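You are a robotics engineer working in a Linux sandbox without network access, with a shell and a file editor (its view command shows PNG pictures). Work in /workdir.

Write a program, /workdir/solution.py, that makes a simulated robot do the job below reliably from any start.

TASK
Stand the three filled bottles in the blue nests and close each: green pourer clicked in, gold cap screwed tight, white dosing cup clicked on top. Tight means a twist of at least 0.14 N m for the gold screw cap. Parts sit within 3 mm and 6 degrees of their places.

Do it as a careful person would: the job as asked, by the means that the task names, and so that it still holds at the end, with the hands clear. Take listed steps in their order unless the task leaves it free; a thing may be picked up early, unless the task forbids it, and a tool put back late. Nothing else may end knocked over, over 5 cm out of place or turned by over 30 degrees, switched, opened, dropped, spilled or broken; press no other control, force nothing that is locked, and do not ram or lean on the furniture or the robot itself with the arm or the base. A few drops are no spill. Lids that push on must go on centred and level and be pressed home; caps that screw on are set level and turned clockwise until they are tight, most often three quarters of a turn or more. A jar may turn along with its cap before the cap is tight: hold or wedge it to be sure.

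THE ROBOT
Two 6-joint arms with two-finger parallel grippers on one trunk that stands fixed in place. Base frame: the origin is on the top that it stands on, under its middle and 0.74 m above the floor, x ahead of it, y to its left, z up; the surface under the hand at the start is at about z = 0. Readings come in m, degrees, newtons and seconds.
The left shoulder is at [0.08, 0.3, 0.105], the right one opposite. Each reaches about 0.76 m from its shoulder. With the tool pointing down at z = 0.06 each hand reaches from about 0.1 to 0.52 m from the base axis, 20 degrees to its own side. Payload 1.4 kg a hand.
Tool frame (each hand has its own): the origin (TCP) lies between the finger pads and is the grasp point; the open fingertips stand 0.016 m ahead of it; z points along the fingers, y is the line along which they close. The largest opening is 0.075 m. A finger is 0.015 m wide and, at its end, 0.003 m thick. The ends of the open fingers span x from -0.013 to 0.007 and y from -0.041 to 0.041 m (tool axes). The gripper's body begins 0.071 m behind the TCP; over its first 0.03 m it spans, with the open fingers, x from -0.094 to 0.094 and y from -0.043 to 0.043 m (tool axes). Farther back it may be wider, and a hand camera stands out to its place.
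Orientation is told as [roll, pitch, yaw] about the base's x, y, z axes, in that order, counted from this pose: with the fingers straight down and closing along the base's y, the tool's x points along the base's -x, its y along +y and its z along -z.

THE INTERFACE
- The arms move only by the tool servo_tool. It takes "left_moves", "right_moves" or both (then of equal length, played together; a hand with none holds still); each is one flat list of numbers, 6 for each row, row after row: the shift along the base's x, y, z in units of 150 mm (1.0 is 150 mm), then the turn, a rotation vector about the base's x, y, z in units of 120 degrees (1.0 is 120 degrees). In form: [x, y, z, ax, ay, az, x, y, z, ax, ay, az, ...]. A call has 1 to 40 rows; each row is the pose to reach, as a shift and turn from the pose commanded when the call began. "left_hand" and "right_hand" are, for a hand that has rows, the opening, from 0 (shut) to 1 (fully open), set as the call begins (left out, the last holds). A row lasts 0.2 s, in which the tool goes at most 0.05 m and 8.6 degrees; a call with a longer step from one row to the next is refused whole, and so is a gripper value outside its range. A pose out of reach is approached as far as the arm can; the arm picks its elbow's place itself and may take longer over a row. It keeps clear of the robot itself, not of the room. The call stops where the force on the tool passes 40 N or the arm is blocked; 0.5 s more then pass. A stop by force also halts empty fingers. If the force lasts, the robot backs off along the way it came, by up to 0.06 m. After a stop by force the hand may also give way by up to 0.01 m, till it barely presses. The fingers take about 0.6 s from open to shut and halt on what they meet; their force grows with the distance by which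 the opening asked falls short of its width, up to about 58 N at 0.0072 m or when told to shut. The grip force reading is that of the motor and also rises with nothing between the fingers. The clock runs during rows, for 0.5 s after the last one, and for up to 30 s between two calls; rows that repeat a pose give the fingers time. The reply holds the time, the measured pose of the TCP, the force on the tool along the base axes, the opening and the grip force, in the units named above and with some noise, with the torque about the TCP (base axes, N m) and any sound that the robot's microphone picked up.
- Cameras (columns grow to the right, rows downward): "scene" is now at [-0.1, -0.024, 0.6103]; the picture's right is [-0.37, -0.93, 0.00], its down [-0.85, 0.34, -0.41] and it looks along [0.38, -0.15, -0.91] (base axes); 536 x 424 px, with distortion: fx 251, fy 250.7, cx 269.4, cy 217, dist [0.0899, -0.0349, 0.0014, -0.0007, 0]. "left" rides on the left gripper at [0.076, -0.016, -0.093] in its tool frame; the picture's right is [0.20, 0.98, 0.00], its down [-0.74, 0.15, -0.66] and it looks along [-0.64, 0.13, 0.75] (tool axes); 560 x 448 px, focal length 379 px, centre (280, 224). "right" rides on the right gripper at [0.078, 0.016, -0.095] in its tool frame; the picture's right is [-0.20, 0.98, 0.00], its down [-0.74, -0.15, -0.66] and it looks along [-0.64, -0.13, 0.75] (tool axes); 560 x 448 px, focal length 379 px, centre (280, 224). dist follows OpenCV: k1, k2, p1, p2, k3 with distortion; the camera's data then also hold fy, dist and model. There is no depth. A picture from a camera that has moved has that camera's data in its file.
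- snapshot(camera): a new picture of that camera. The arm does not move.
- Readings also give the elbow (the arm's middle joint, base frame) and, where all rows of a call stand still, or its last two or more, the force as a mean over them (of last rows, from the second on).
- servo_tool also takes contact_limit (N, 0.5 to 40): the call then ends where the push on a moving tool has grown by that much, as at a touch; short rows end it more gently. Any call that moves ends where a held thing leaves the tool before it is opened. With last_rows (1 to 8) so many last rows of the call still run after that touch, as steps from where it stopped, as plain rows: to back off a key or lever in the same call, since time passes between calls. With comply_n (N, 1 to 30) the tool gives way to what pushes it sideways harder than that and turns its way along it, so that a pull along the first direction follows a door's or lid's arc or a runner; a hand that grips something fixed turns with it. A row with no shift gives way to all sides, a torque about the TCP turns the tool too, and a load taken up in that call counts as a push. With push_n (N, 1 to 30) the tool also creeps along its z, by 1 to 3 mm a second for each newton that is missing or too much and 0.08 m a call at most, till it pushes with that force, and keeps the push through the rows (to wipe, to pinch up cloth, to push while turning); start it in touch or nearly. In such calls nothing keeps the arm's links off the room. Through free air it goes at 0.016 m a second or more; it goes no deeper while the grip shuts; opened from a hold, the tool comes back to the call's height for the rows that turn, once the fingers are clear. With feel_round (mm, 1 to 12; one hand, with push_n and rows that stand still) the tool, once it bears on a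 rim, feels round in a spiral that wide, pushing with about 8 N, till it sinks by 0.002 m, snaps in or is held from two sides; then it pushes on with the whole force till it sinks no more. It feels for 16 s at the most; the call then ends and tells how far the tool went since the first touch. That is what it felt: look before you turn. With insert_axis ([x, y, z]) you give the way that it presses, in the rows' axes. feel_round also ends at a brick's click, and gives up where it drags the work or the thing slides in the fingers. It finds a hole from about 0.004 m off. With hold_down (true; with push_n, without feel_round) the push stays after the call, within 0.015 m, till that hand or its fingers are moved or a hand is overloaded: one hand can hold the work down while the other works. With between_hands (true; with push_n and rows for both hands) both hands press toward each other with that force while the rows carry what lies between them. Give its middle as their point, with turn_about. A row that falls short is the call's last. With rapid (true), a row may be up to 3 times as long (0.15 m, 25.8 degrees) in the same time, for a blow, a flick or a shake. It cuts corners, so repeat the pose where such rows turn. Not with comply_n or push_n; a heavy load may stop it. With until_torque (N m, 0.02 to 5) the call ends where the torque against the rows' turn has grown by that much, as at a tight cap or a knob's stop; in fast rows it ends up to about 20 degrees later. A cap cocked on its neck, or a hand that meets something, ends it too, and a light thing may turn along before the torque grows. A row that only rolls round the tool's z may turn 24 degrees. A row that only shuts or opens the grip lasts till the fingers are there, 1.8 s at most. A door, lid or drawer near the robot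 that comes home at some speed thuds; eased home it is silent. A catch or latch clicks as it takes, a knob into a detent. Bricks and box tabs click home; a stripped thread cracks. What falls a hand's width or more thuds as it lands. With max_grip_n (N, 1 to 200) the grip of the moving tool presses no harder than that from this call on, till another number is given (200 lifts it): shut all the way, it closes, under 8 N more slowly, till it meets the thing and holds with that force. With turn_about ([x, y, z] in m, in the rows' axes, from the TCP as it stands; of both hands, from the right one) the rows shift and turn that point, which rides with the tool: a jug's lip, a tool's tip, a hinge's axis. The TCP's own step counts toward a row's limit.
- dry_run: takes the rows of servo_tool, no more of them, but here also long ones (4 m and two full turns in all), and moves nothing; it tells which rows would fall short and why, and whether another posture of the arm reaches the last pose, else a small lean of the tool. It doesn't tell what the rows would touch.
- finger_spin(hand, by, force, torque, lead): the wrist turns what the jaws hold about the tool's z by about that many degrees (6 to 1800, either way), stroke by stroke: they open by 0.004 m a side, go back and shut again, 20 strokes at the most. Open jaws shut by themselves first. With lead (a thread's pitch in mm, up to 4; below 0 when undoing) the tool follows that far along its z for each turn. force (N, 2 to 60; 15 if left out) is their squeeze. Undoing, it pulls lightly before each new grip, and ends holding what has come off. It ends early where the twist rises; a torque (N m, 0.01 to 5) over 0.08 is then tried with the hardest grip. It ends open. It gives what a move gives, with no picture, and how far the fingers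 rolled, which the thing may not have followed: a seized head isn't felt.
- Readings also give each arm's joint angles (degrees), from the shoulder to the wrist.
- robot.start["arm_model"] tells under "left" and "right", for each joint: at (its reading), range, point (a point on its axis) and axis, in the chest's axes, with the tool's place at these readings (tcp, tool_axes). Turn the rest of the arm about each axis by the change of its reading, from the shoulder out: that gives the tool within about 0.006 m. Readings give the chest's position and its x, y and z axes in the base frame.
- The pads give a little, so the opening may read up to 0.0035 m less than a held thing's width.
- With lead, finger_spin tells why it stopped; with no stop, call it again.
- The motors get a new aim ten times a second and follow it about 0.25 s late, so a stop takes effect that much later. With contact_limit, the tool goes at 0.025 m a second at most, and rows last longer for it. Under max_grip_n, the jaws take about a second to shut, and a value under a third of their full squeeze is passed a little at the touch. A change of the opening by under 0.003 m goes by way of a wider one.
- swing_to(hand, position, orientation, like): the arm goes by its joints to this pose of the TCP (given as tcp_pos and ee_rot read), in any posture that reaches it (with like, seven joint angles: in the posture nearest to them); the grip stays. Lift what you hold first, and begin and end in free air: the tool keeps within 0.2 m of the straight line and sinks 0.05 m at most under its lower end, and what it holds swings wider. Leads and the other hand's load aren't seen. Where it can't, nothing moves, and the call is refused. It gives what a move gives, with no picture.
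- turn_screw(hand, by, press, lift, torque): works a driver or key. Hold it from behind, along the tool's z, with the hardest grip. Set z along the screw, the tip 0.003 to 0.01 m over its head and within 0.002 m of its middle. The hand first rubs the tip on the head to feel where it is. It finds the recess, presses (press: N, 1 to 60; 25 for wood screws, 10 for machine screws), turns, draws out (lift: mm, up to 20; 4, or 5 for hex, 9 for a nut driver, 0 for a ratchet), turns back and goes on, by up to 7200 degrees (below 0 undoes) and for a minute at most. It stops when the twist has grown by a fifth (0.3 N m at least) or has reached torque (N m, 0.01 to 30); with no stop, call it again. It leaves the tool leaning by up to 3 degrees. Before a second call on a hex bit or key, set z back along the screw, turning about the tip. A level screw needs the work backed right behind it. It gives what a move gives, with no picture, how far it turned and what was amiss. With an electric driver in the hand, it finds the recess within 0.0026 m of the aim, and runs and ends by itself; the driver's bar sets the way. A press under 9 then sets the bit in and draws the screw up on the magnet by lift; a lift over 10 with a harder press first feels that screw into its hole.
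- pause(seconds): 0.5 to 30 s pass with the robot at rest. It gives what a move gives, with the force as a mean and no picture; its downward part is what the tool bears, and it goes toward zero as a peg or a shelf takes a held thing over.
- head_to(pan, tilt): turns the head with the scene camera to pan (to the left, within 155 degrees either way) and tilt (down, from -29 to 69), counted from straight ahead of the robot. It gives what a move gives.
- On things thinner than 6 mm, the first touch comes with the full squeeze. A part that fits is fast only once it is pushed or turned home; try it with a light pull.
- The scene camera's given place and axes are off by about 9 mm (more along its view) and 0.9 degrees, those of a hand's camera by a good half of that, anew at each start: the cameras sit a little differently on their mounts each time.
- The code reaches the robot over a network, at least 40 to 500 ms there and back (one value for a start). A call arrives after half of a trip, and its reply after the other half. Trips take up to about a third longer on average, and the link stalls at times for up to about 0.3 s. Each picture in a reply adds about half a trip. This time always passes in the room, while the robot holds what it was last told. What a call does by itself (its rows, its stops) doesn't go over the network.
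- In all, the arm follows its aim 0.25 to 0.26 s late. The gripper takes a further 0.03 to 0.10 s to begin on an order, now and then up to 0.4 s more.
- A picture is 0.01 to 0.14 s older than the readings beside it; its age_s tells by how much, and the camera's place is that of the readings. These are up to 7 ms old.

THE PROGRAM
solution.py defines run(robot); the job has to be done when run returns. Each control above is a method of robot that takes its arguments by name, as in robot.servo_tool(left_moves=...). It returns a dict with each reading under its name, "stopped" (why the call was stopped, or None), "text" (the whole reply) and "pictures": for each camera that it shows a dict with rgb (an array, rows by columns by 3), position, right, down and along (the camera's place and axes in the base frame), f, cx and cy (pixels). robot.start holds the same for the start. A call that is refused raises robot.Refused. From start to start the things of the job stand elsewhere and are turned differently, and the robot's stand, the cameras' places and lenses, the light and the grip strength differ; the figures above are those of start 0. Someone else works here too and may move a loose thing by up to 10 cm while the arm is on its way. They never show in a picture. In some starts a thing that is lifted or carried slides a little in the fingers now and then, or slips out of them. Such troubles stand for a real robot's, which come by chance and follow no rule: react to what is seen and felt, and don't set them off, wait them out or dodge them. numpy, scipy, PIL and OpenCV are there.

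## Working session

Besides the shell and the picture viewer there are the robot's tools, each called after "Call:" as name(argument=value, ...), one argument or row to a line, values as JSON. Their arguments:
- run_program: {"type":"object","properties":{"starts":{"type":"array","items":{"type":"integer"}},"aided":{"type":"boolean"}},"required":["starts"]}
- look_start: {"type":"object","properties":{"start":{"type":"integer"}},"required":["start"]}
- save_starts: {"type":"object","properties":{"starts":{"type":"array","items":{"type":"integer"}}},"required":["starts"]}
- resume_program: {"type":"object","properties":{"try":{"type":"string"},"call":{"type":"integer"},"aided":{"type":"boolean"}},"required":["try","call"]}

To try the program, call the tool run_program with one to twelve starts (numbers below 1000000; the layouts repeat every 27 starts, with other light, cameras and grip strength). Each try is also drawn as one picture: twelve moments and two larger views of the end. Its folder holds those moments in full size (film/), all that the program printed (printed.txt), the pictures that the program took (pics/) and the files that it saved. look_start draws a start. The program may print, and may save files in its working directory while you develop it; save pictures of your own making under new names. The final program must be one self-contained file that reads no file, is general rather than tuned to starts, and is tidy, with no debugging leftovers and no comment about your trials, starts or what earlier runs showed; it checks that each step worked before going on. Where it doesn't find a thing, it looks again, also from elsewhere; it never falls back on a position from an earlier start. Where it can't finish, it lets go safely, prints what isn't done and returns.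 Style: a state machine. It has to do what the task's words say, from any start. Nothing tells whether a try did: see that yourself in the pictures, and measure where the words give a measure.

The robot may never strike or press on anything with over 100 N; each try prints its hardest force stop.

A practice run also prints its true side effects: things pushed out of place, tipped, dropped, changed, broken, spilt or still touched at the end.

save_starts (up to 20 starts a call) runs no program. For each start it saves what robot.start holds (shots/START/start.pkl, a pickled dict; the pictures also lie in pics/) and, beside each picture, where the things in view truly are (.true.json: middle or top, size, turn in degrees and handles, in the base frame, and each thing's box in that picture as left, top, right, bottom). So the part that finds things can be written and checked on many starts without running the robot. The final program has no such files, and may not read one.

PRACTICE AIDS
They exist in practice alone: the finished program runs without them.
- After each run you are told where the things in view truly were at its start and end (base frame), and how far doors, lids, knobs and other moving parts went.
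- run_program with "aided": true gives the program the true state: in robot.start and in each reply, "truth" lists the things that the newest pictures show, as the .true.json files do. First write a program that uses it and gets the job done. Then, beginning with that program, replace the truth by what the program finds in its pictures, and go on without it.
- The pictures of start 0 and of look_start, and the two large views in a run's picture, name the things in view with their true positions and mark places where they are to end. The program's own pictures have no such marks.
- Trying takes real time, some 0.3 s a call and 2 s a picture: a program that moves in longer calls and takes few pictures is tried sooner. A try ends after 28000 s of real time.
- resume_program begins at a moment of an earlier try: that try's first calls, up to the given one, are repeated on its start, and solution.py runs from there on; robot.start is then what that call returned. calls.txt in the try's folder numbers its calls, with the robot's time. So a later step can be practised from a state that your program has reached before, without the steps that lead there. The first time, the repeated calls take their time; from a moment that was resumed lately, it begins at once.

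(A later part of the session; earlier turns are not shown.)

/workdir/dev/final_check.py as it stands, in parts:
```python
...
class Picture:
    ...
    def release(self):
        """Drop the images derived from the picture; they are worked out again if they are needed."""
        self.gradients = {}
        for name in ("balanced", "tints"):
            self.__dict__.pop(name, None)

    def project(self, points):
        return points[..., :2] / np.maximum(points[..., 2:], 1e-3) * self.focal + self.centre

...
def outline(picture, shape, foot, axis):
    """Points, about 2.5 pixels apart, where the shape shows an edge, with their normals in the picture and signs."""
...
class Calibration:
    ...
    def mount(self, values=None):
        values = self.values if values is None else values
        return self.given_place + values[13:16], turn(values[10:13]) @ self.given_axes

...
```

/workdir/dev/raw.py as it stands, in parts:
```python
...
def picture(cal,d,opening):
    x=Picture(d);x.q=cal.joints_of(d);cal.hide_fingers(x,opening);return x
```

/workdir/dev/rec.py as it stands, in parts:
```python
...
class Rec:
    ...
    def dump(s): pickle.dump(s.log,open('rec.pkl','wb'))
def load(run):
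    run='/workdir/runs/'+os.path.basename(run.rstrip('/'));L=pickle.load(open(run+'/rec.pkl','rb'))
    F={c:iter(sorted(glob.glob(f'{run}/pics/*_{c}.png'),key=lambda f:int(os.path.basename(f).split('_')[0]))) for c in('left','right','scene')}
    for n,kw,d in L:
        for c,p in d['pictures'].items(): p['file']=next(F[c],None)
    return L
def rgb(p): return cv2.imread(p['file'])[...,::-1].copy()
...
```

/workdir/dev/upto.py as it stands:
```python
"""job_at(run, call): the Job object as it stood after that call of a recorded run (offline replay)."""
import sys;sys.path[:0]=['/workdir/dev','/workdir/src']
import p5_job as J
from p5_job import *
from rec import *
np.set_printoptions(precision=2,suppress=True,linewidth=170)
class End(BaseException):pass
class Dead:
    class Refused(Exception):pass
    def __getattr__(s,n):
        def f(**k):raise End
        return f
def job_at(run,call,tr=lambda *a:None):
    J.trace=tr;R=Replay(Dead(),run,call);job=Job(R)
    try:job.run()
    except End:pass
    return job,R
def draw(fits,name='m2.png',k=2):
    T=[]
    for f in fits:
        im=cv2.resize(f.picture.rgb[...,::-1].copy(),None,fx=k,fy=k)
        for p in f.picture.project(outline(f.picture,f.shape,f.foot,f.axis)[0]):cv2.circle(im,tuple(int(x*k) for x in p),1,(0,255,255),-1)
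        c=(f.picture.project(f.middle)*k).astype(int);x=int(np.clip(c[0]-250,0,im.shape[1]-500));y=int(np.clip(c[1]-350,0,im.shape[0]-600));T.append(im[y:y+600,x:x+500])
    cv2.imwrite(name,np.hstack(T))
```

```bash
cd /workdir; cat runs/040_start146/printed.txt | cut -c1-200 | head -30; grep -n "" runs/040_start146/trace.txt | awk -F: '$1>=60 && $1<=175' | cut -c1-230 | head -130
```

```text
search: a pose is out of reach
recover: a pose is out of reach
recover: a pose is out of reach
tighten: stopped in row 6 (right hand): the held thing left the tool; the commanded pose is now the measured one
insert: a pose is out of reach
insert: a pose is out of reach
insert: a pose is out of reach
insert: a pose is out of reach
insert: a pose is out of reach
insert: a pose is out of reach
insert: a pose is out of reach
Not done: nest 1 lacks its bottle, pourer, screw cap, dosing cup; nest 3 lacks its screw cap, dosing cup
call 204 heard: crash
60: 156   223   target nest m0.96 s0.49 rel nest [ 0.3 -1.5 -1. ]
61: 156   223   align m0.60 err [13.1 -1.  26.8] held [15.5 -1.  48. ] ax[-24.5  -0. ] yaw -16 r 0.183 z 64.3 T[amber [0.187, -0.153, 0.112] yaw-151 tilt2 z0.064]
62: 161   232   target nest m0.98 s0.77 rel nest [-0.1 -1.3 -1. ]
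63: 161   232   align m0.80 err [-2.9  0.   2. ] held [20.  -0.9 45.3] ax[-26.1  -0.2] yaw -16 r 0.183 z 34.8 T[amber [0.188, -0.154, 0.082] yaw-151 tilt3 z0.034]
64: 165   240   target nest m1.00 s0.66 rel nest [-0.4 -1.1 -1.2]
65: 165   240   align m0.66 err [-12.6  -0.4   3.8] held [41.3  1.2 33.6] ax[-36.5  -1.4] yaw -15 r 0.186 z 34.9 T[amber [0.192, -0.152, 0.081] yaw-151 tilt1 z0.034]
66: 170   249   target nest m1.00 s0.33 rel nest [ 0.2 -1.4 -1.1]
67: 170   249   align m0.51 err [-2.4 -1.3  1.2] held [49.   2.4 23.3] ax[-45.1  -2.4] yaw -14 r 0.199 z 37.2 T[amber [0.202, -0.144, 0.084] yaw-151 tilt12 z0.035]
68: 173   258   lower 27.5 foot 30.9 off[-3.6  2.2] F[ 0.  -1.1  0.3] snaps 0
69: 174   259   lower 23.0 foot 30.6 off[-6.8  3.9] F[ 0.1 -0.1  1.1] snaps 0
70: 176   265   wiggled 23.0 foot 29.7 off[-5.2  2.2] F[ 0.2 -0.7 -2.1] snaps 0
71: 177   267   lower 18.5 foot 29.4 off[-9.9  5.2] F[-0.5  0.   2.5] snaps 0
72: 179   272   wiggled 18.5 foot 29.8 off[-5.2  3.1] F[ 0.8 -0.6 -1.4] snaps 0
73: 181   274   target nest m1.00 s0.19 rel nest [ 1.3 -1.8 -2.6]
74: 183   281   target nest m1.00 s0.18 rel nest [ 1.6 -1.5 -1.8]
75: 185   288   target nest m1.00 s0.18 rel nest [ 1.4 -1.4 -1.4]
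76: 187   296   target nest m1.00 s0.18 rel nest [ 1.5 -1.4 -1.5]
77: 189   303   target nest m0.97 s0.19 rel nest [ 1.6 -1.4 -1.5]
78: 191   310   target nest m0.97 s0.19 rel nest [ 2.2 -2.  -1.4]
79: 193   317   target nest m1.00 s0.19 rel nest [ 2.2 -2.  -1.4]
80: 194   324 == set_down bottle tcp[ 192.9 -148.2   96.9] bottle0 pourer3 cap3 cup3
81: 206   358 == choose bottle tcp[-101.5   39.2  118.5] bottle0 pourer3 cap3 cup3
82: 206   358 == search bottle tcp[-101.5   39.2  118.5] bottle0 pourer3 cap3 cup3
83:!! search: a pose is out of reach
84: 209   361 == recover bottle tcp[-102.5   27.1  120.3] bottle0 pourer3 cap3 cup3
85:!! recover: a pose is out of reach
86: 212   364 == recover bottle tcp[-104.3   30.4  128.3] bottle0 pourer3 cap3 cup3
87:!! recover: a pose is out of reach
88: 215   368 == recover bottle tcp[-107.2   31.9  134.4] bottle0 pourer3 cap3 cup3
89: 218   371 == choose bottle tcp[-109.6   33.1  143.8] bottle0 pourer3 cap3 cup3
90: 218   371 == search bottle tcp[-109.6   33.1  143.8] bottle0 pourer3 cap3 cup3
91: 375   516 == choose bottle tcp[  14.4 -466.7  163.3] bottle0 pourer3 cap3 cup3
92: 375   516 == approach pourer tcp[  14.4 -466.7  163.3] bottle0 pourer3 cap3 cup3
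93: 380   522 == pick pourer tcp[  68.4 -513.5   94.9] bottle0 pourer3 cap3 cup3
94: 382   524   grasp m0.89 s1.00 moved [-0.2  1.   0.6] in tool [ 1.9 -0.3 28.7] op 0.0461 yaw -0 pitch 0 r 0.213
95: 388   531   gripped m0.81 s0.57 moved [1.  0.5 0.9] in tool [-0.7  0.2 27.5] op 0.0202 yaw -0 pitch 0 r 0.210
96: 389   534 == carry pourer tcp[  68.9 -508.8  101.7] bottle0 pourer2 cap3 cup3
97: 392   541 == insert pourer tcp[ 182.1 -255.9  140. ] bottle0 pourer2 cap3 cup3
98: 393   541   target nest m0.96 s0.72 rel nest [-0.6  0.4  0.6]
99: 393   541   target bottle m1.00 s0.79 rel nest [ 0.6 -0.4  8.6]
100: 393   541   align m0.98 err [ 1.7 -0.   8.3] held [-1.  -0.4 27. ] ax[0. 0.] yaw -15 r 0.130 z 113.0 T[pourer [0.196, -0.25, 0.122] yaw-117 tilt1 z0.113]
101: 398   545   target nest m0.97 s0.72 rel nest [ 0.1 -0.4  0.6]
102: 398   545   target bottle m1.00 s0.69 rel nest [ 1.2 -1.2  8.6]
103: 398   545   align m0.98 err [-1.  -0.5 -0.3] held [-1.1 -0.4 27. ] ax[0. 0.] yaw -15 r 0.128 z 104.4 T[pourer [0.194, -0.25, 0.113] yaw-117 tilt1 z0.104]
104: 402   548   target nest m0.97 s0.71 rel nest [-0.2  0.5  0.8]
105: 402   548   target bottle m1.00 s0.69 rel nest [ 0.9 -0.3  8.8]
106: 402   548   align m0.98 err [ 0.2  1.2 -0.5] held [-1.  -0.4 27. ] ax[0. 0.] yaw -14 r 0.128 z 104.4 T[pourer [0.195, -0.252, 0.113] yaw-117 tilt1 z0.104]
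107: 404   549   target nest m0.99 s0.72 rel nest [-0.2  0.5  0.7]
108: 404   549   target bottle m1.00 s0.71 rel nest [ 0.9 -0.3  8.7]
109: 404   549   align m0.93 err [-0.1 -0.1 -0.3] held [-1.  -0.3 27. ] ax[0. 0.] yaw -15 r 0.128 z 104.5 T[pourer [0.195, -0.25, 0.113] yaw-117 tilt1 z0.104]
110: 405   551   lower 96.5 foot 97.7 off[-0.7 -0. ] F[0.4 0.7 0.8] snaps 0
111: 406   552   lower 92.0 foot 93.4 off[-0.4 -0.6] F[ 0.4 -0.6  0.5] snaps 0
112: 407   553   lower 91.0 foot 92.7 off[-0.3 -0.6] F[-1.   0.   1.2] snaps 0
113: 408   554   pressed 11.0 foot 91.5 off[-1.1 -1.4] F[-0.6  1.1 11.5] snaps 1
114: 409   556   pressed 0.0 foot 92.5 off[-0.4 -0.4] F[ 0.7 -0.1 -0.6] snaps 1
115: 410   557 == inspect pourer tcp[ 180.  -256.4  119.4] bottle0 pourer2 cap3 cup3
116: 412   558   target nest m0.97 s0.72 rel nest [ 0.  -0.   0.5]
117: 412   558   target bottle m0.98 s0.62 rel nest [ 1.6 -0.8  8.5]
118: 412   558   mounted m1.00 [-0.  -0.1 91.7] own [ 1.1 -0.2 90.1] T[pourer [0.195, -0.251, 0.101] yaw-116 tilt0 z0.092]
119: 412   558 == choose pourer tcp[ 181.  -257.2  136.1] bottle0 pourer2 cap3 cup3
120: 412   558 == approach pourer tcp[ 181.  -257.2  136.1] bottle0 pourer2 cap3 cup3
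121: 417   566 == pick pourer tcp[  34.1 -570.5   94.1] bottle0 pourer2 cap3 cup3
122: 419   569   grasp m0.93 s1.00 moved [0.2 1.4 2. ] in tool [ 1.7  0.2 27.1] op 0.0463 yaw 0 pitch 0 r 0.271
123: 423   574   gripped m0.78 s0.57 moved [0.5 0.5 0.6] in tool [ 0.6  0.1 26.3] op 0.0206 yaw 0 pitch 0 r 0.269
124: 424   576 == carry pourer tcp[  35.3 -567.3  100.6] bottle0 pourer1 cap3 cup3
125: 427   582 == insert pourer tcp[ 180.2 -356.8  139.3] bottle0 pourer1 cap3 cup3
126: 428   582   target nest m1.00 s0.72 rel nest [0.5 0.6 0.1]
127: 428   582   target bottle m0.97 s0.78 rel nest [1.8 0.3 8.1]
128: 428   582   align m0.98 err [-0.5  1.5  9. ] held [ 0.5 -0.5 26.5] ax[ 0. -0.] yaw -15 r 0.133 z 112.8 T[pourer [0.194, -0.351, 0.122] yaw-155 tilt1 z0.113]
129: 433   587   target nest m1.00 s0.71 rel nest [ 0.5  0.1 -0.1]
130: 433   587   target bottle m0.96 s0.72 rel nest [ 1.8 -0.2  7.9]
131: 433   587   align m1.00 err [ 0.5 -0.3 -0.2] held [ 0.6 -0.5 26.5] ax[ 0. -0.] yaw -15 r 0.135 z 103.4 T[pourer [0.196, -0.35, 0.113] yaw-154 tilt1 z0.104]
132: 434   588   lower 96.5 foot 99.9 off[-1.8  0.2] F[ 0.  -1.2  1.8] snaps 0
133: 436   594   wiggled 96.5 foot 96.4 off[-0.8  0.4] F[-0.2 -0.4  0.4] snaps 0
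134: 437   595   lower 92.0 foot 94.2 off[-0.6  0.1] F[-0.9 -1.  -0.4] snaps 0
135: 438   596   lower 91.0 foot 93.3 off[-0.8  0.2] F[-0.1  0.2 -0.1] snaps 0
136: 439   597   pressed 11.0 foot 91.5 off[-1.8 -0.1] F[1.1 0.2 8.4] snaps 1
137: 440   599   pressed 0.0 foot 92.7 off[-0.9  1.1] F[ 0.6 -0.5 -0.5] snaps 1
138: 441   600 == inspect pourer tcp[ 181.5 -356.2  118.9] bottle0 pourer1 cap3 cup3
139: 443   601   target nest m1.00 s0.71 rel nest [-0.  -0.3  0. ]
140: 443   601   target bottle m1.00 s0.62 rel nest [ 1.5 -1.2  8. ]
141: 443   601   mounted m1.00 [ 0.3  0.2 91.7] own [ 0.7 -0.3 90.7] T[pourer [0.195, -0.351, 0.101] yaw-155 tilt0 z0.092]
142: 443   601 == choose pourer tcp[ 182.7 -358.1  138.4] bottle0 pourer1 cap3 cup3
143: 443   601 == approach screw cap tcp[ 182.7 -358.1  138.4] bottle0 pourer1 cap3 cup3
144: 449   609 == pick screw cap tcp[ 124.6 -547.5   87.5] bottle0 pourer1 cap3 cup3
145: 451   611   grasp m0.82 s1.00 moved [ 0.2  0.9 -0.2] in tool [ 1.5  1.3 23.7] op 0.0524 yaw 0 pitch 0 r 0.255
146: 456   617   gripped m0.95 s0.50 moved [1.  0.8 0.3] in tool [-0.7  0.4 19.7] op 0.0264 yaw -0 pitch 0 r 0.252
147: 457   619 == carry screw cap tcp[ 125.2 -541.5   90.4] bottle0 pourer1 cap2 cup3
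148: 461   627 == insert screw cap tcp[ 178.4 -254.5  141. ] bottle0 pourer1 cap2 cup3
149: 462   627   target nest m0.98 s0.72 rel nest [-0.1  0.3  1. ]
150: 462   627   target bottle m1.00 s0.61 rel nest [ 1.2 -0.4  9. ]
151: 462   627   align m0.80 err [-3.1 -1.8  7.5] held [-0.7 -0.5 19.6] ax[0.1 0.1] yaw -16 r 0.127 z 121.4 T[gold [0.192, -0.249, 0.133] yaw-130 tilt1 z0.121]
152: 467   632   target nest m0.96 s0.72 rel nest [-0.  -0.1  1.2]
153: 467   632   target bottle m1.00 s0.62 rel nest [ 1.4 -0.9  9.2]
154: 467   632   align m0.85 err [ 0.8 -0.8 -0.8] held [-0.7 -0.4 19.6] ax[0.1 0.1] yaw -15 r 0.130 z 113.3 T[gold [0.196, -0.25, 0.125] yaw-129 tilt1 z0.113]
155: 472   636   target nest m0.97 s0.72 rel nest [-0.4  0.4  1.1]
156: 472   636   target bottle m1.00 s0.62 rel nest [ 1.1 -0.3  9.1]
157: 472   636   align m0.79 err [-0.5 -0.1  0.7] held [-0.7 -0.4 19.6] ax[0.1 0.1] yaw -15 r 0.129 z 114.8 T[gold [0.195, -0.25, 0.126] yaw-130 tilt1 z0.114]
158: 473   637   lower 105.5 foot 108.5 off[1.1 0.3] F[2.4 0.2 4.3] snaps 0
159: 475   643   wiggled 105.5 foot 104.0 off[1.7 0.1] F[-0.1 -0.2  1.2] snaps 0
160: 476   644   lower 101.0 foot 102.6 off[ 1.8 -0.2] F[-0.7  0.9  0.9] snaps 0
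161: 477   645   lower 96.5 foot 98.3 off[ 1.8 -0.1] F[-1.5  0.2 -0.7] snaps 0
162: 478   646   lower 93.0 foot 94.5 off[ 1.  -0.1] F[ 0.  -0.3  0.1] snaps 0
163: 479   647   pressed 4.0 foot 94.2 off[ 0.1 -0.6] F[0.1 0.5 2.9] snaps 0
164: 480   648   pressed 4.0 foot 94.2 off[ 0.1 -0.7] F[0.2 0.8 4.2] snaps 0
165: 481   649   pressed 0.0 foot 94.5 off[ 0.3 -0.4] F[0.3 0.7 0.2] snaps 0
166: 482   651 == inspect screw cap tcp[ 180.1 -256.2  114.1] bottle0 pourer1 cap2 cup3
167: 484   652   target nest m0.97 s0.72 rel nest [-0.5  0.6  1.1]
168: 484   652   target bottle m0.98 s0.50 rel nest [ 0.6 -0.3  9.1]
169: 484   652   mounted m0.62 [-0.  -0.1 92.9] own [-0.5 -0.1 93.8] T[gold [0.195, -0.251, 0.106] yaw-130 tilt0 z0.094]
170: 484   652 == screw screw cap tcp[ 178.7 -255.7  143.7] bottle0 pourer1 cap2 cup3
171: 492   655   range [ 135.3 -129.7]
172: 496   665   turned side 0 yaw 125 Tz -0.07 F[ -1.7  -0.  -16.8] off [  -0.5   -1.6 -111.4] op 0.0266 T rel 349 bottle -140 tilt 0 z 0.094
173: 499   674   turned side 0 yaw -80 Tz 0.05 F[ -1.3   0.5 -18.8] off [  -0.6    0.3 -109.5] op 0.0265 T rel 194 bottle -141 tilt 0 z 0.092
174: 502   677   turned side 9 yaw -80 Tz 0.02 F[-0.6  0.6 -0.2] off [   0.2    1.4 -112.7] op 0.0426 T rel 193 bottle -142 tilt 0 z 0.092
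175: 507   691   turned side 0 yaw 125 Tz 0.00 F[ -0.8   1.5 -18.6] off [  -1.1    0.1 -111.4] op 0.0267 T rel 193 bottle -145 tilt 0 z 0.092
```

```bash
cd /workdir; sed -n 40,60p runs/040_start146/trace.txt | cut -c1-230; cd dev; export OMP_NUM_THREADS=1; cat > /tmp/g146.py <<'E'
from upto import *
F=[]
def tr(job,what,*a):
    if what in('gauge','gripped'): F.append((what,a[0]))
job,R=job_at('../runs/040_start146',172,tr)
import pickle
F=F[-6:]
for w,f in F: print(w,f.match,f.seen)
T=[]
for w,f in F:
    im=f.picture.rgb[...,::-1].copy()
    im=cv2.resize(im,None,fx=1.15,fy=1.15)
    for p in f.picture.project(outline(f.picture,f.shape,f.foot,f.axis)[0]):cv2.circle(im,tuple(int(x*1.15) for x in p),1,(0,255,255),-1)
    T.append(im)
cv2.imwrite('m2.png',np.vstack([np.hstack(T[:3]),np.hstack(T[3:6])]))
E
cp /tmp/g146.py g146.py; time python g146.py
```

```text
 120   175   align m0.98 err [-0.1  0.3 -0.6] held [-1.2 -0.4 55.7] ax[ 1.2 -0.3] yaw -15 r 0.131 z 34.8 T[amber [0.193, -0.348, 0.082] yaw131 tilt1 z0.035]
 121   177   lower 27.5 foot 28.0 off[-1.1 -0.6] F[-0.3  0.3 -0.6] snaps 0
 122   178   lower 23.0 foot 23.7 off[-0.9 -0.2] F[ 1.3  0.4 -1. ] snaps 0
 123   179   lower 18.5 foot 19.5 off[-0.8 -0.2] F[ 0.6  0.1 -1. ] snaps 0
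 124   180   lower 14.0 foot 14.3 off[-1.  -0.1] F[0.4 1.1 0.3] snaps 0
 125   182   lower 9.5 foot 9.8 off[-1.  -0.2] F[-0.4 -0.6 -0.9] snaps 0
 126   183   lower 7.0 foot 7.5 off[-1.2 -0.4] F[ 0.6  0.1 -0.6] snaps 0
 127   184   pressed 2.0 foot 7.8 off[-0.8 -0.8] F[ 1.3 -0.3  2.4] snaps 0
 128   185   pressed 2.0 foot 7.8 off[-0.8 -0.8] F[ 1.8 -0.4  2.9] snaps 0
 129   186   pressed 0.0 foot 8.0 off[-0.2 -0.5] F[ 0.8 -0.2 -1.5] snaps 0
 130   187 == inspect bottle tcp[ 178.9 -355.7   63.2] bottle1 pourer3 cap3 cup3
 132   189   target nest m1.00 s0.72 rel nest [-0.4  0.1  0.6]
 132   189   mounted m1.00 [0.5 0.5 9.8] own [ 1.9 -1.1  6.5] T[amber [0.195, -0.35, 0.055] yaw131 tilt0 z0.008]
 132   189 == choose bottle tcp[ 177.7 -355.2  128.9] bottle1 pourer3 cap3 cup3
 132   189 == approach bottle tcp[ 177.7 -355.2  128.9] bottle1 pourer3 cap3 cup3
 143   200 == pick bottle tcp[ -3.  -92.4 125.1] bottle1 pourer3 cap3 cup3
 145   203   grasp m0.85 s1.00 moved [ 1.2 -1.5  2.2] in tool [26.6 -0.2 42.4] op 0.0599 yaw 0 pitch -30 r 0.218
 149   208   gripped m0.73 s0.85 moved [ 0.5 -0.2  0.1] in tool [23.8 -1.4 44.3] op 0.034 yaw 0 pitch -30 r 0.214
 150   211 == carry bottle tcp[ -2.7 -99.6 137.3] bottle0 pourer3 cap3 cup3
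 155   223 == insert bottle tcp[ 176.3 -158.6  114.2] bottle0 pourer3 cap3 cup3
 156   223   target nest m0.96 s0.49 rel nest [ 0.3 -1.5 -1. ]
gripped 0.7334490485311069 0.8516483516483516
gauge 0.7047204455610515 0.856353591160221
gauge 0.5995531822425572 0.8539325842696629
gauge 0.8016924508883292 0.8516483516483516
gauge 0.662071750464011 0.7076923076923077
gauge 0.5125366223104557 0.8333333333333334
real	0m41.236s
user	0m40.955s
sys	0m1.040s
```

View /workdir/dev/m2.png

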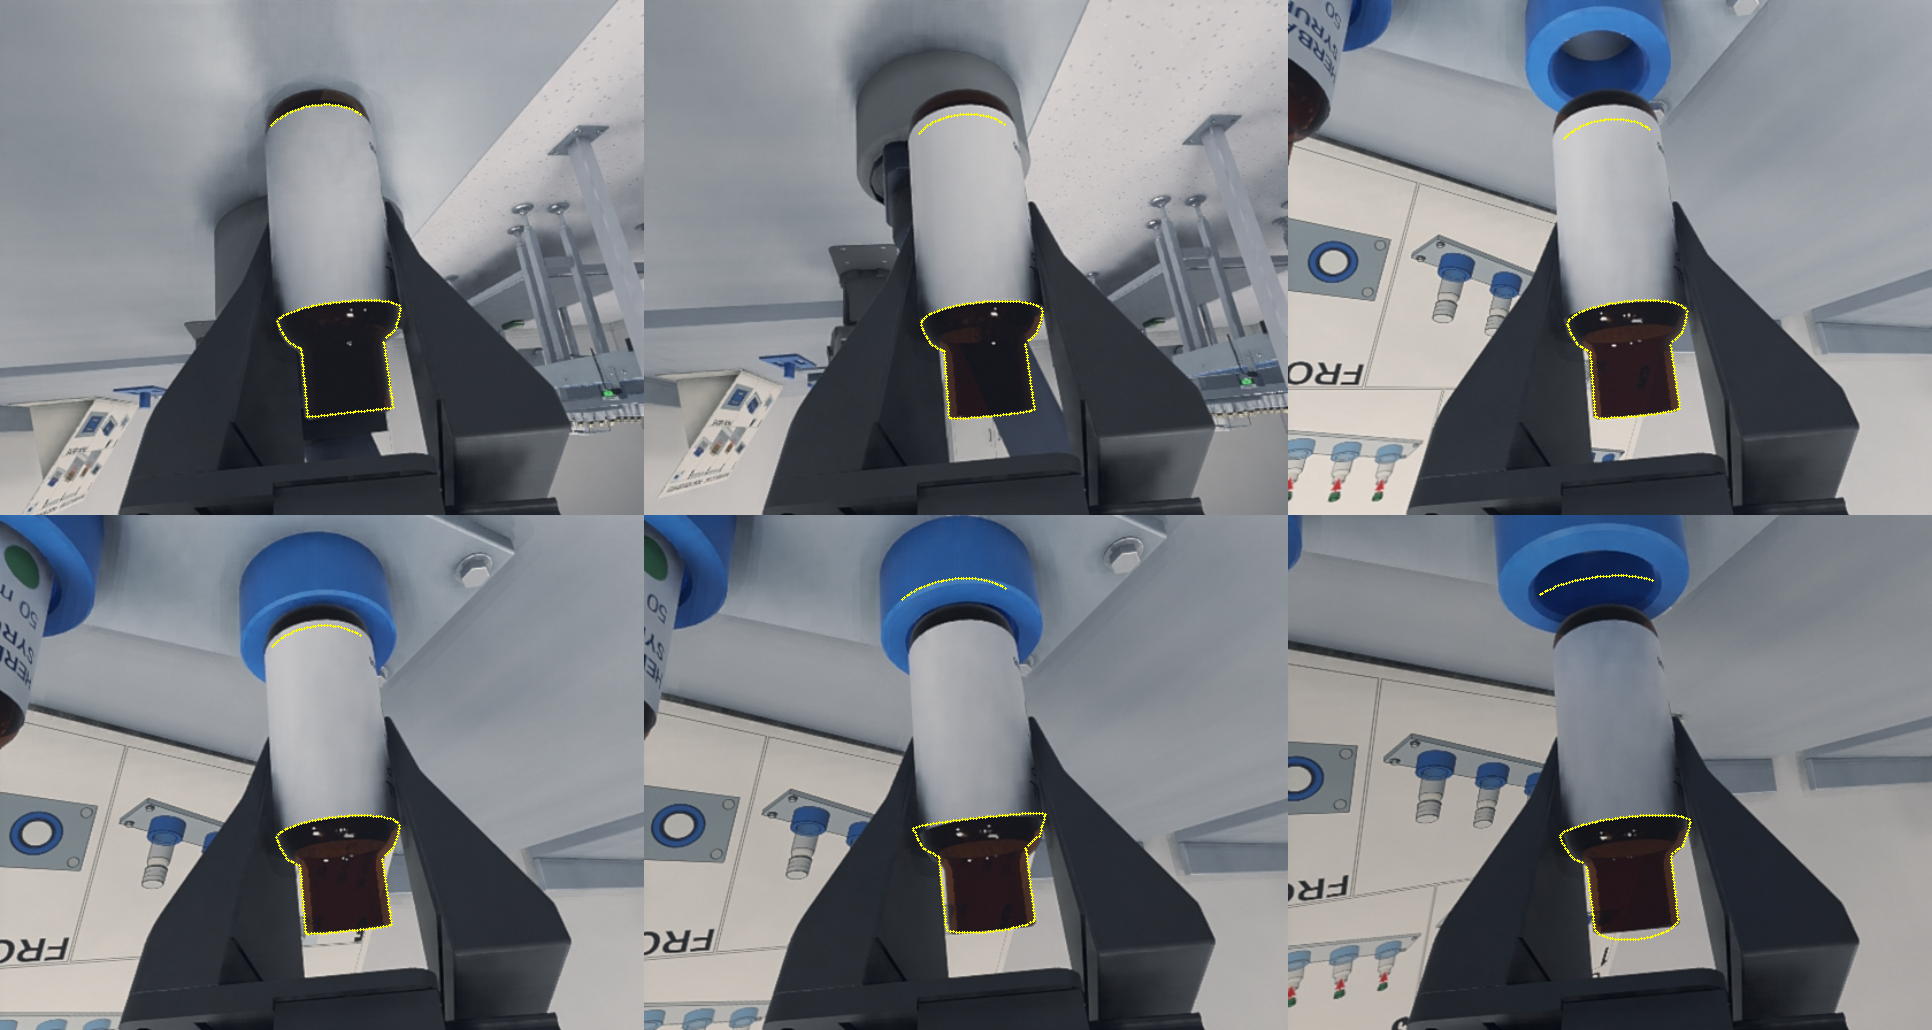

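```bash
cd /workdir/dev; export OMP_NUM_THREADS=1; cat > g146.py <<'E'
from upto import *
F=[]
def tr(job,what,*a):
    if what in('gauge','gripped'): F.append((what,a[0]))
job,R=job_at('../runs/040_start146',172,tr)
import pickle
F=[f for w,f in F[-6:]]
for f in F:f.picture.release()
pickle.dump((F,job.calibration),open('f146.pkl','wb'))
E
python g146.py; cat > g146b.py <<'E'
from upto import *
import pickle
F,cal=pickle.load(open('f146.pkl','rb'))
f0=F[0];G=[]
for f in F:
    g=Fit(f.picture,f0.shape,f0.foot,f0.axis,lean=rad(1));G.append(g)
    place,axes=cal.mount()
    print(round(f.match,2),round(g.match,2),(place+axes@g.foot)*1e3,deg(axes@g.axis))
T=[]
for g in G[1:5]:
    k=4
    im=cv2.resize(g.picture.rgb[...,::-1].copy(),None,fx=k,fy=k,interpolation=cv2.INTER_CUBIC)
    im=(255*(im/255.)**0.6).astype(np.uint8)
    for p in g.picture.project(outline(g.picture,g.shape,g.foot,g.axis)[0]):cv2.circle(im,tuple(int(x*k) for x in p),1,(0,255,255),-1)
    T.append(np.vstack([im[60*k:130*k,225*k:355*k],im[245*k:385*k,225*k:355*k]]))
cv2.imwrite('m2.png',np.hstack(T))
E
python g146b.py
```

```text
0.73 0.74 [22.87 -0.48 44.22] [-28.08  -0.11 -49.94]
0.7 0.8 [22.93 -0.41 43.46] [-27.28  -0.32 -50.38]
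0.6 0.0 [22.91 -0.45 43.51] [-27.31  -0.35 -50.37]
0.8 0.0 [22.91 -0.44 43.51] [-27.3   -0.36 -50.37]
0.66 0.0 [22.89 -0.45 43.51] [-27.26  -0.34 -50.39]
0.51 0.0 [22.84 -0.46 43.56] [-27.26  -0.33 -50.39]
```

View /workdir/dev/m2.png

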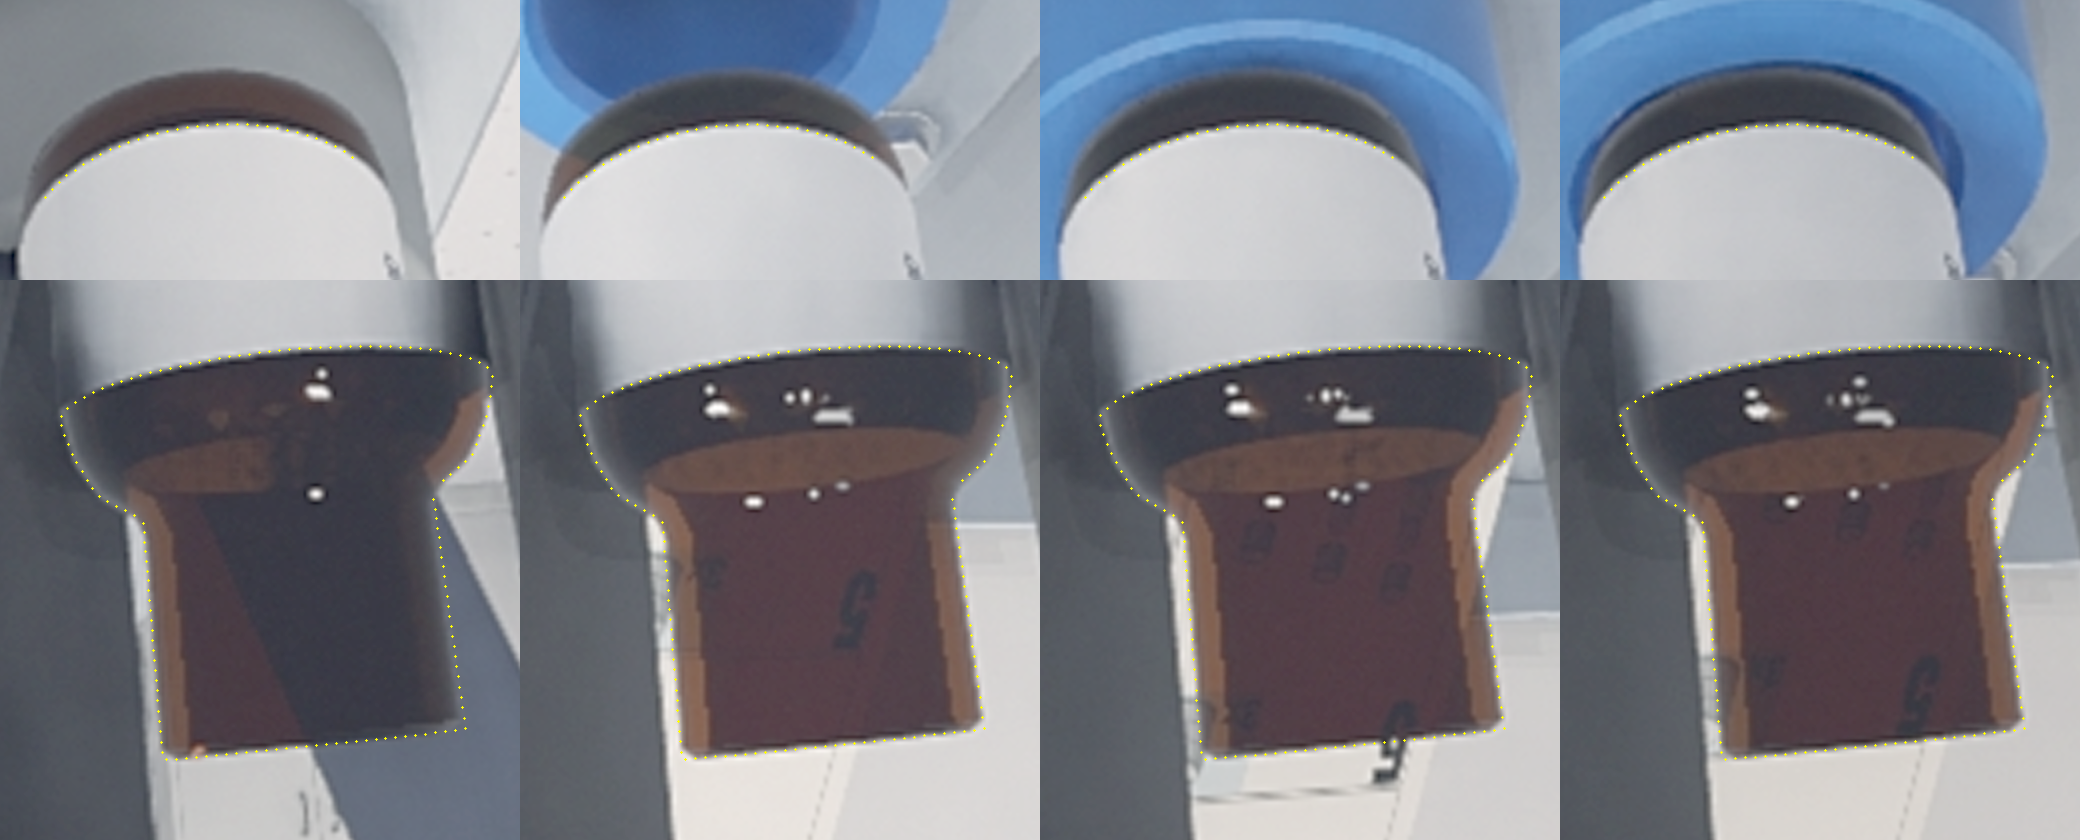

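```bash
cd /workdir/dev; cat ed.py; cat stops2.py; python stops2.py 040 2>&1 | head -50
```

```text
def sub(f,a,b):
    f='/workdir/src/'+dict(zip('12345',('p1_kin.py','p2_vision.py','p3_calib.py','p4_arm.py','p5_job.py')))[str(f)]
    s=open(f).read();assert s.count(a)==1,(f,a,s.count(a));open(f,'w').write(s.replace(a,b))
def swap(f,start,end,new):
    f='/workdir/src/'+dict(zip('12345',('p1_kin.py','p2_vision.py','p3_calib.py','p4_arm.py','p5_job.py')))[str(f)]
    s=open(f).read();assert s.count(start)==1,(start,s.count(start));a=s.index(start);b=s.index(end,a+1);open(f,'w').write(s[:a]+new+s[b:])
import glob,re,sys,numpy as np
R=[]
for d in sorted(sum((glob.glob(f'/workdir/runs/{a}*') for a in sys.argv[1:]),[])):
    try:L=[l for l in open(d+'/trace.txt').read().split('\n') if re.search('turned|halt|pick screw',l)]
    except OSError:continue
    for i,l in enumerate(L):
        if '== pick screw' in l:rel=None;tot=0;n=0;T={}
        m=re.search(r'T rel (\d+)',l)
        if m:
            r=int(m[1])
            if rel is not None:tot+=(r-rel+45)%360-45
            rel=r;T[i]=tot
        if 'side 9' in l and 'halt' in L[i-2]:
            n+=1
            if n==2 and i-3 in T:
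                a=L[i-3];v=lambda k,s:np.array(re.search(k+r' ?\[(.*?)\]',s)[1].split(),float)
                R.append((v('off',a)[0],d.split('/')[-1][9:],re.search(r'side (\S+)',a)[1],T[i-3],tot,re.search(r'row (\d+)',L[i-2])[1],v('off',a),v('F',a),re.search(r'Tz (\S+)',a)[1],v('off',L[i-4])[:2]))
R.sort(key=lambda r:r[0])
for r in R[:16]+R[-8:]:print(*r[1:])
print(np.percentile([r[0] for r in R],[5,25,50,75,95]),len(R))
131 1 537 541 9 [  -6.    11.5 -111.9] [  1.  -12.4 -20.9] 0.07 [-3.8  2.5]
140 1 536 540 8 [  -5.9   12.6 -110.6] [  1.3 -14.7 -21.4] 0.18 [-3.   2.9]
131 -1 4 4 10 [  -5.7  -12.2 -110.7] [  1.9  16.5 -21.6] -0.04 [-3.6 -3.2]
132 1 534 541 10 [  -5.7   11.8 -111.1] [  1.1 -17.  -20.5] 0.08 [-3.5 -0. ]
160 1 532 540 10 [  -5.3   11.4 -110. ] [  1.9 -14.1 -23.3] 0.09 [-3.2  2.4]
129 1 17 17 5 [  -5.1   11.2 -111. ] [  2.  -16.4 -21. ] 0.15 [-2.7  1.2]
150 1 528 540 11 [  -4.9   14.1 -111.2] [  2.5 -14.6 -18.7] 0.07 [-2.5  2.9]
132 1 534 541 10 [  -4.8   12.2 -111.5] [  0.7 -14.7 -20.6] 0.04 [-2.4  2.1]
157 1 540 540 4 [  -4.8   11.4 -112.1] [  0.6 -14.1 -20.2] 0.12 [-3.4  0.2]
132 1 538 541 13 [  -4.6   12.8 -111.6] [ -0.9 -12.  -21. ] 0.10 [-3.5  0.4]
129 1 541 540 4 [  -4.5   11.6 -112.3] [  1.2 -13.9 -22.8] 0.18 [-3.3  2.6]
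137 1 540 540 5 [  -4.4   11.3 -111.3] [  1.2 -14.5 -20.8] 0.11 [-3.9  1.9]
146 1 14 14 5 [  -4.4   12.7 -111.8] [  0.2 -12.7 -18.6] 0.19 [-2.9  1.5]
150 1 540 540 5 [  -4.3   12.6 -110.9] [  0.9 -15.9 -22.3] 0.17 [-2.5  2.8]
136 1 531 539 11 [  -4.1   12.3 -111. ] [  2.8 -14.2 -19.6] 0.10 [-2.9  1.7]
151 1 540 540 5 [  -4.1   11.2 -111.6] [  1.3 -14.4 -21.6] 0.20 [-2.9  1.7]
143 1 720 868 9 [  -2.6   12.5 -112.3] [  0.4 -11.7 -20.7] 0.11 [-1.9  1.8]
131 1 534 540 10 [  -2.5   14.1 -111.9] [  2.2 -16.3 -21.6] 0.05 [-2.3  3.6]
137 1 536 540 15 [  -2.3   14.3 -112.1] [  0.8 -13.4 -20.1] 0.10 [-2.3  1.6]
137 1 539 539 13 [  -1.8   11.8 -110.7] [  0.6 -13.8 -19.1] 0.13 [-2.5  2. ]
160 1 533 540 9 [  -1.6   13.7 -110.7] [  1.  -15.3 -20.8] 0.12 [-1.4  3. ]
157 1 539 540 5 [  -1.3   12.4 -112.8] [  1.6 -14.2 -21.4] 0.17 [-1.6  1.8]
140 1 534 540 9 [  -1.1   15.1 -112.2] [  2.2 -16.  -21.9] 0.05 [-1.9  5.8]
157 1 540 539 10 [  -1.    13.5 -111.8] [  1.2 -13.8 -19.9] -0.02 [-1.   2.2]
[-5.78 -4.8  -3.9  -2.8  -1.22] 33
```

```bash
cd /workdir/runs; grep -h -B9 -A1 "left the tool" 040_start129/trace.txt 040_start131/trace.txt 040_start146/trace.txt | cut -c1-200 | head -70; echo; grep -h -A22 "== tighten" 040_start157/trace.txt | head -24| cut -c1-200
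```

```text
 372   582   turned side 1 yaw 38 Tz 0.08 F[  0.6 -11.9 -18.4] off [  -4.1   10.7 -113.6] op 0.0263 T rel 148 bottle -158 tilt 5 z 0.089
 373   590   halt ('stopped in row 19 (right hand): the torque grew by the amount asked; the commanded pose is now the measured one',)
 374   590   turned side 1 yaw 10 Tz 0.04 F[ 1.4 -0.9  0.4] off [  -3.3    7.  -114.4] op 0.0263 T rel 176 bottle -159 tilt 5 z 0.089
 377   593   turned side 9 yaw 10 Tz 0.00 F[ 0.6  0.8 -1.4] off [  -3.3    2.6 -112.8] op 0.0423 T rel 176 bottle -160 tilt 0 z 0.089
 381   600   turned side 1 yaw 10 Tz 0.18 F[  1.2 -13.9 -22.8] off [  -4.5   11.6 -112.3] op 0.0266 T rel 177 bottle -159 tilt 5 z 0.089
 382   602   halt ('stopped in row 4 (right hand): the torque grew by the amount asked; the commanded pose is now the measured one',)
 383   602   turned side 1 yaw 10 Tz 0.08 F[ 1.  -1.5  0.4] off [  -2.3    7.3 -113.9] op 0.0264 T rel 176 bottle -159 tilt 5 z 0.089
 386   605   turned side 9 yaw 10 Tz -0.02 F[ 0.4  0.6 -0.6] off [  -4.2    2.  -112.5] op 0.0423 T rel 176 bottle -160 tilt 0 z 0.089
 390   613   turned side 1 yaw 38 Tz 0.21 F[  0.4 -12.9 -18.8] off [  -7.8   11.  -110.5] op 0.0265 T rel 176 bottle -159 tilt 5 z 0.089
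 391   618   halt ('stopped in row 15 (right hand): the held thing left the tool; the commanded pose is now the measured one',)
!! tighten: stopped in row 15 (right hand): the held thing left the tool; the commanded pose is now the measured one
 391   618 == recover screw cap tcp[ 211.1 -250.2   95.6] bottle0 pourer0 cap2 cup3
--
2457  3278   turned side 1 yaw 38 Tz 0.18 F[  1.1 -13.8 -19.8] off [  -4.1   10.8 -111.8] op 0.0267 T rel 160 bottle 155 tilt 5 z 0.089
2458  3283   halt ('stopped in row 13 (right hand): the torque grew by the amount asked; the commanded pose is now the measured one',)
2459  3283   turned side 1 yaw 21 Tz 0.08 F[ 0.7 -0.2 -0.6] off [  -2.2    7.7 -113.4] op 0.0267 T rel 176 bottle 154 tilt 4 z 0.089
2462  3286   turned side 9 yaw 21 Tz 0.00 F[0.4 0.8 0. ] off [  -2.7    1.2 -111.5] op 0.0426 T rel 176 bottle 153 tilt 0 z 0.089
2466  3293   turned side 1 yaw 21 Tz 0.15 F[  2.  -16.4 -21. ] off [  -5.1   11.2 -111. ] op 0.0266 T rel 177 bottle 154 tilt 5 z 0.088
2467  3295   halt ('stopped in row 5 (right hand): the torque grew by the amount asked; the commanded pose is now the measured one',)
2468  3295   turned side 1 yaw 21 Tz 0.08 F[-0.4 -1.2  0.4] off [  -2.8    7.4 -112.7] op 0.0266 T rel 176 bottle 154 tilt 4 z 0.089
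2471  3298   turned side 9 yaw 21 Tz -0.01 F[-0.  -0.5 -0.3] off [  -2.8    1.4 -111.1] op 0.0427 T rel 177 bottle 153 tilt 0 z 0.089
2475  3305   turned side 1 yaw 38 Tz 0.16 F[  0.7 -14.5 -19. ] off [  -7.2   10.4 -111.4] op 0.0266 T rel 177 bottle 154 tilt 5 z 0.089
2476  3314   halt ('stopped in row 22 (right hand): the held thing left the tool; the commanded pose is now the measured one',)
!! tighten: stopped in row 22 (right hand): the held thing left the tool; the commanded pose is now the measured one
2476  3314 == recover screw cap tcp[ 225.  -251.6   95.4] bottle0 pourer0 cap0 cup8
--
 388   569   turned side 9 yaw -37 Tz -0.03 F[-0.2  0.2  0.2] off [  -4.9   -0.  -113.5] op 0.0423 T rel 112 bottle 180 tilt 0 z 0.089
 392   578   turned side 1 yaw 38 Tz 0.08 F[ -0.  -10.7 -17.6] off [  -2.9   10.7 -112.6] op 0.0271 T rel 112 bottle 180 tilt 5 z 0.089
 393   586   halt ('stopped in row 17 (right hand): the torque grew by the amount asked; the commanded pose is now the measured one',)
 394   586   turned side 1 yaw 9 Tz 0.05 F[ 0.3 -0.7 -0.6] off [  -0.5    6.8 -114.6] op 0.0271 T rel 139 bottle -180 tilt 4 z 0.09
 397   589   turned side 9 yaw 9 Tz 0.01 F[-0.8  0.3 -0.2] off [  -3.8    2.5 -111.8] op 0.0422 T rel 139 bottle -180 tilt 0 z 0.089
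 401   595   turned side 1 yaw 9 Tz 0.07 F[  1.  -12.4 -20.9] off [  -6.    11.5 -111.9] op 0.0271 T rel 140 bottle 180 tilt 6 z 0.088
 402   598   halt ('stopped in row 9 (right hand): the torque grew by the amount asked; the commanded pose is now the measured one',)
 403   598   turned side 1 yaw 3 Tz 0.06 F[ 0.3 -0.4  0.9] off [  -2.7    6.6 -114. ] op 0.0273 T rel 144 bottle -179 tilt 5 z 0.09
 406   602   turned side 9 yaw 3 Tz -0.02 F[-1.3  0.1 -0.1] off [  -4.8    3.2 -111.4] op 0.0431 T rel 144 bottle 180 tilt 0 z 0.089
!! tighten: stopped in row 9 (right hand): the held thing left the tool; the commanded pose is now the measured one
 409   609 == recover screw cap tcp[ 189.8 -258.6   94.2] bottle0 pourer0 cap2 cup3
--
1703  2245   turned side 9 yaw -2 Tz -0.04 F[-1.4  1.9 -0.6] off [  -2.9    1.3 -114.5] op 0.0422 T rel 97 bottle -158 tilt 0 z 0.09
1707  2253   turned side 1 yaw 72 Tz 0.08 F[  0.4 -11.5 -18.7] off [  -2.2   11.1 -114.7] op 0.0269 T rel 98 bottle -158 tilt 5 z 0.089
1708  2262   halt ('stopped in row 27 (right hand): the torque grew by the amount asked; the commanded pose is now the measured one',)
1709  2262   turned side 1 yaw 25 Tz 0.06 F[ 1.1 -0.8 -0.3] off [  -2.4    8.3 -117.3] op 0.0269 T rel 144 bottle -158 tilt 5 z 0.091
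1712  2266   turned side 9 yaw 25 Tz -0.01 F[-0.3  0.2 -1.9] off [  -2.3    3.6 -113.3] op 0.0426 T rel 144 bottle -158 tilt 0 z 0.089
1716  2272   turned side 1 yaw 25 Tz 0.05 F[  2.2 -16.3 -21.6] off [  -2.5   14.1 -111.9] op 0.0271 T rel 145 bottle -157 tilt 6 z 0.088
1717  2276   halt ('stopped in row 10 (right hand): the torque grew by the amount asked; the commanded pose is now the measured one',)
1718  2276   turned side 1 yaw 17 Tz 0.06 F[ 0.7 -1.2 -0.1] off [   0.3    7.7 -115.4] op 0.0267 T rel 152 bottle -155 tilt 5 z 0.091
1721  2279   turned side 9 yaw 17 Tz 0.02 F[-0.5  0.4 -0.8] off [  -3.5    5.1 -110.8] op 0.0428 T rel 151 bottle -157 tilt 0 z 0.089
!! tighten: stopped in row 10 (right hand): the held thing left the tool; the commanded pose is now the measured one
1724  2287 == recover screw cap tcp[ 160.8 -172.9   90.2] bottle0 pourer0 cap0 cup9
--
 540   736   turned side 1 yaw 55 Tz 0.06 F[ -1.  -12.9 -19.5] off [  -3.    11.4 -112.3] op 0.0263 T rel 115 bottle -142 tilt 4 z 0.089
 541   746   halt ('stopped in row 27 (right hand): the torque grew by the amount asked; the commanded pose is now the measured one',)
 542   746   turned side 1 yaw 7 Tz 0.09 F[-1.  -1.3 -1. ] off [  -1.8    7.3 -114.4] op 0.0263 T rel 166 bottle -140 tilt 4 z 0.09
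 545   749   turned side 9 yaw 7 Tz -0.02 F[-0.1  0.6 -2. ] off [  -3.4    2.6 -112.4] op 0.0424 T rel 166 bottle -140 tilt 0 z 0.089
 549   755   turned side 1 yaw 7 Tz 0.12 F[ -0.4 -17.1 -20.3] off [  -3.6   12.8 -111.7] op 0.0263 T rel 166 bottle -140 tilt 5 z 0.088
 550   757   halt ('stopped in row 6 (right hand): the torque grew by the amount asked; the commanded pose is now the measured one',)
 551   757   turned side 1 yaw 4 Tz 0.11 F[ 0.2 -1.1 -0.7] off [  -2.4    7.6 -114.3] op 0.0263 T rel 169 bottle -139 tilt 4 z 0.09
 554   760   turned side 9 yaw 4 Tz 0.02 F[-0.7 -0.8 -2.3] off [  -2.6    2.7 -112.2] op 0.0424 T rel 169 bottle -140 tilt 0 z 0.089
 558   767   turned side 1 yaw 55 Tz 0.11 F[ -1.3 -12.7 -19.4] off [  -9.    12.3 -109. ] op 0.0264 T rel 169 bottle -137 tilt 5 z 0.089
 559   770   halt ('stopped in row 6 (right hand): the held thing left the tool; the commanded pose is now the measured one',)
!! tighten: stopped in row 6 (right hand): the held thing left the tool; the commanded pose is now the measured one
 559   770 == recover screw cap tcp[ 159.2 -218.7   95.4] bottle0 pourer1 cap2 cup3

 352   490 == tighten screw cap tcp[ 203.6 -302.8  111.3] bottle0 pourer0 cap2 cup3
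 358   490   range [  53.4 -131.6]
 362   490   range [-96.6 -96.6]
 366   490   range [-96.6 -96.6]
 370   503   turned side 1 yaw 37 Tz 0.05 F[  0.4 -12.  -19.1] off [  -3.1   11.3 -112.3] op 0.0272 T rel 38 bottle -135 tilt 5 z 0.09
 372   512   turned side 1 yaw -38 Tz 0.10 F[  2.6 -13.7 -21.1] off [  -4.3   13.4 -111.6] op 0.0272 T rel 112 bottle -135 tilt 5 z 0.089
 375   517   turned side 9 yaw -38 Tz -0.02 F[-0.7 -0.2 -0.7] off [  -2.8    1.7 -112.1] op 0.042 T rel 112 bottle -135 tilt 0 z 0.09
 379   526   turned side 1 yaw 37 Tz 0.02 F[  0.5 -11.4 -18.8] off [  -4.4   11.  -111.5] op 0.0264 T rel 113 bottle -135 tilt 5 z 0.089
 381   537   turned side 1 yaw -37 Tz 0.21 F[  2.3 -13.1 -17.8] off [  -5.9   13.5 -111.4] op 0.0265 T rel 185 bottle -136 tilt 6 z 0.089
 384   542   turned side 9 yaw -37 Tz -0.01 F[ 0.2  0.8 -0.1] off [  -4.3    1.5 -111.8] op 0.0421 T rel 186 bottle -135 tilt 0 z 0.089
 388   550   turned side 1 yaw 37 Tz 0.14 F[  0.5 -13.  -18.8] off [  -4.3   10.7 -111.8] op 0.027 T rel 185 bottle -136 tilt 5 z 0.089
 389   556   halt ('stopped in row 13 (right hand): the torque grew by the amount asked; the commanded pose is now the measured one',)
 390   556   turned side 1 yaw 18 Tz 0.05 F[-0.  -1.6  0. ] off [  -2.9    7.5 -113.5] op 0.027 T rel 202 bottle -138 tilt 4 z 0.09
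 393   558   turned side 9 yaw 18 Tz 0.02 F[1.2 0.9 0.1] off [  -3.4    0.2 -112.2] op 0.0429 T rel 201 bottle -139 tilt 0 z 0.089
 397   564   turned side 1 yaw 18 Tz 0.12 F[  0.6 -14.1 -20.2] off [  -4.8   11.4 -112.1] op 0.0273 T rel 202 bottle -138 tilt 5 z 0.089
 398   566   halt ('stopped in row 4 (right hand): the torque grew by the amount asked; the commanded pose is now the measured one',)
 399   566   turned side 1 yaw 18 Tz 0.04 F[0.6 0.5 1.4] off [  -2.5    7.3 -114.5] op 0.0272 T rel 202 bottle -137 tilt 4 z 0.089
 402   568   turned side 9 yaw 18 Tz -0.01 F[0.7 0.3 0. ] off [  -2.9    2.3 -112.1] op 0.043 T rel 202 bottle -138 tilt 0 z 0.089
 406   574   turned side 1 yaw 37 Tz 0.15 F[ -0.2 -14.  -21.1] off [  -7.1   11.1 -110.9] op 0.0263 T rel 202 bottle -137 tilt 5 z 0.089
 407   578   halt ('stopped in row 8 (right hand): the torque grew by the amount asked; the commanded pose is now the measured one',)
 408   578   turned side 1 yaw 30 Tz 0.05 F[ 1.5 -0.6  0. ] off [  -7.6    6.7 -111.8] op 0.0262 T rel 202 bottle -138 tilt 4 z 0.089
 411   581   turned side 9 yaw 30 Tz -0.04 F[1.6 1.6 0.4] off [  -4.9    1.2 -111. ] op 0.0424 T rel 202 bottle -139 tilt 0 z 0.089
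 411   581 == inspect screw cap tcp[ 205.6 -298.8  110.9] bottle0 pourer0 cap2 cup3
--
```

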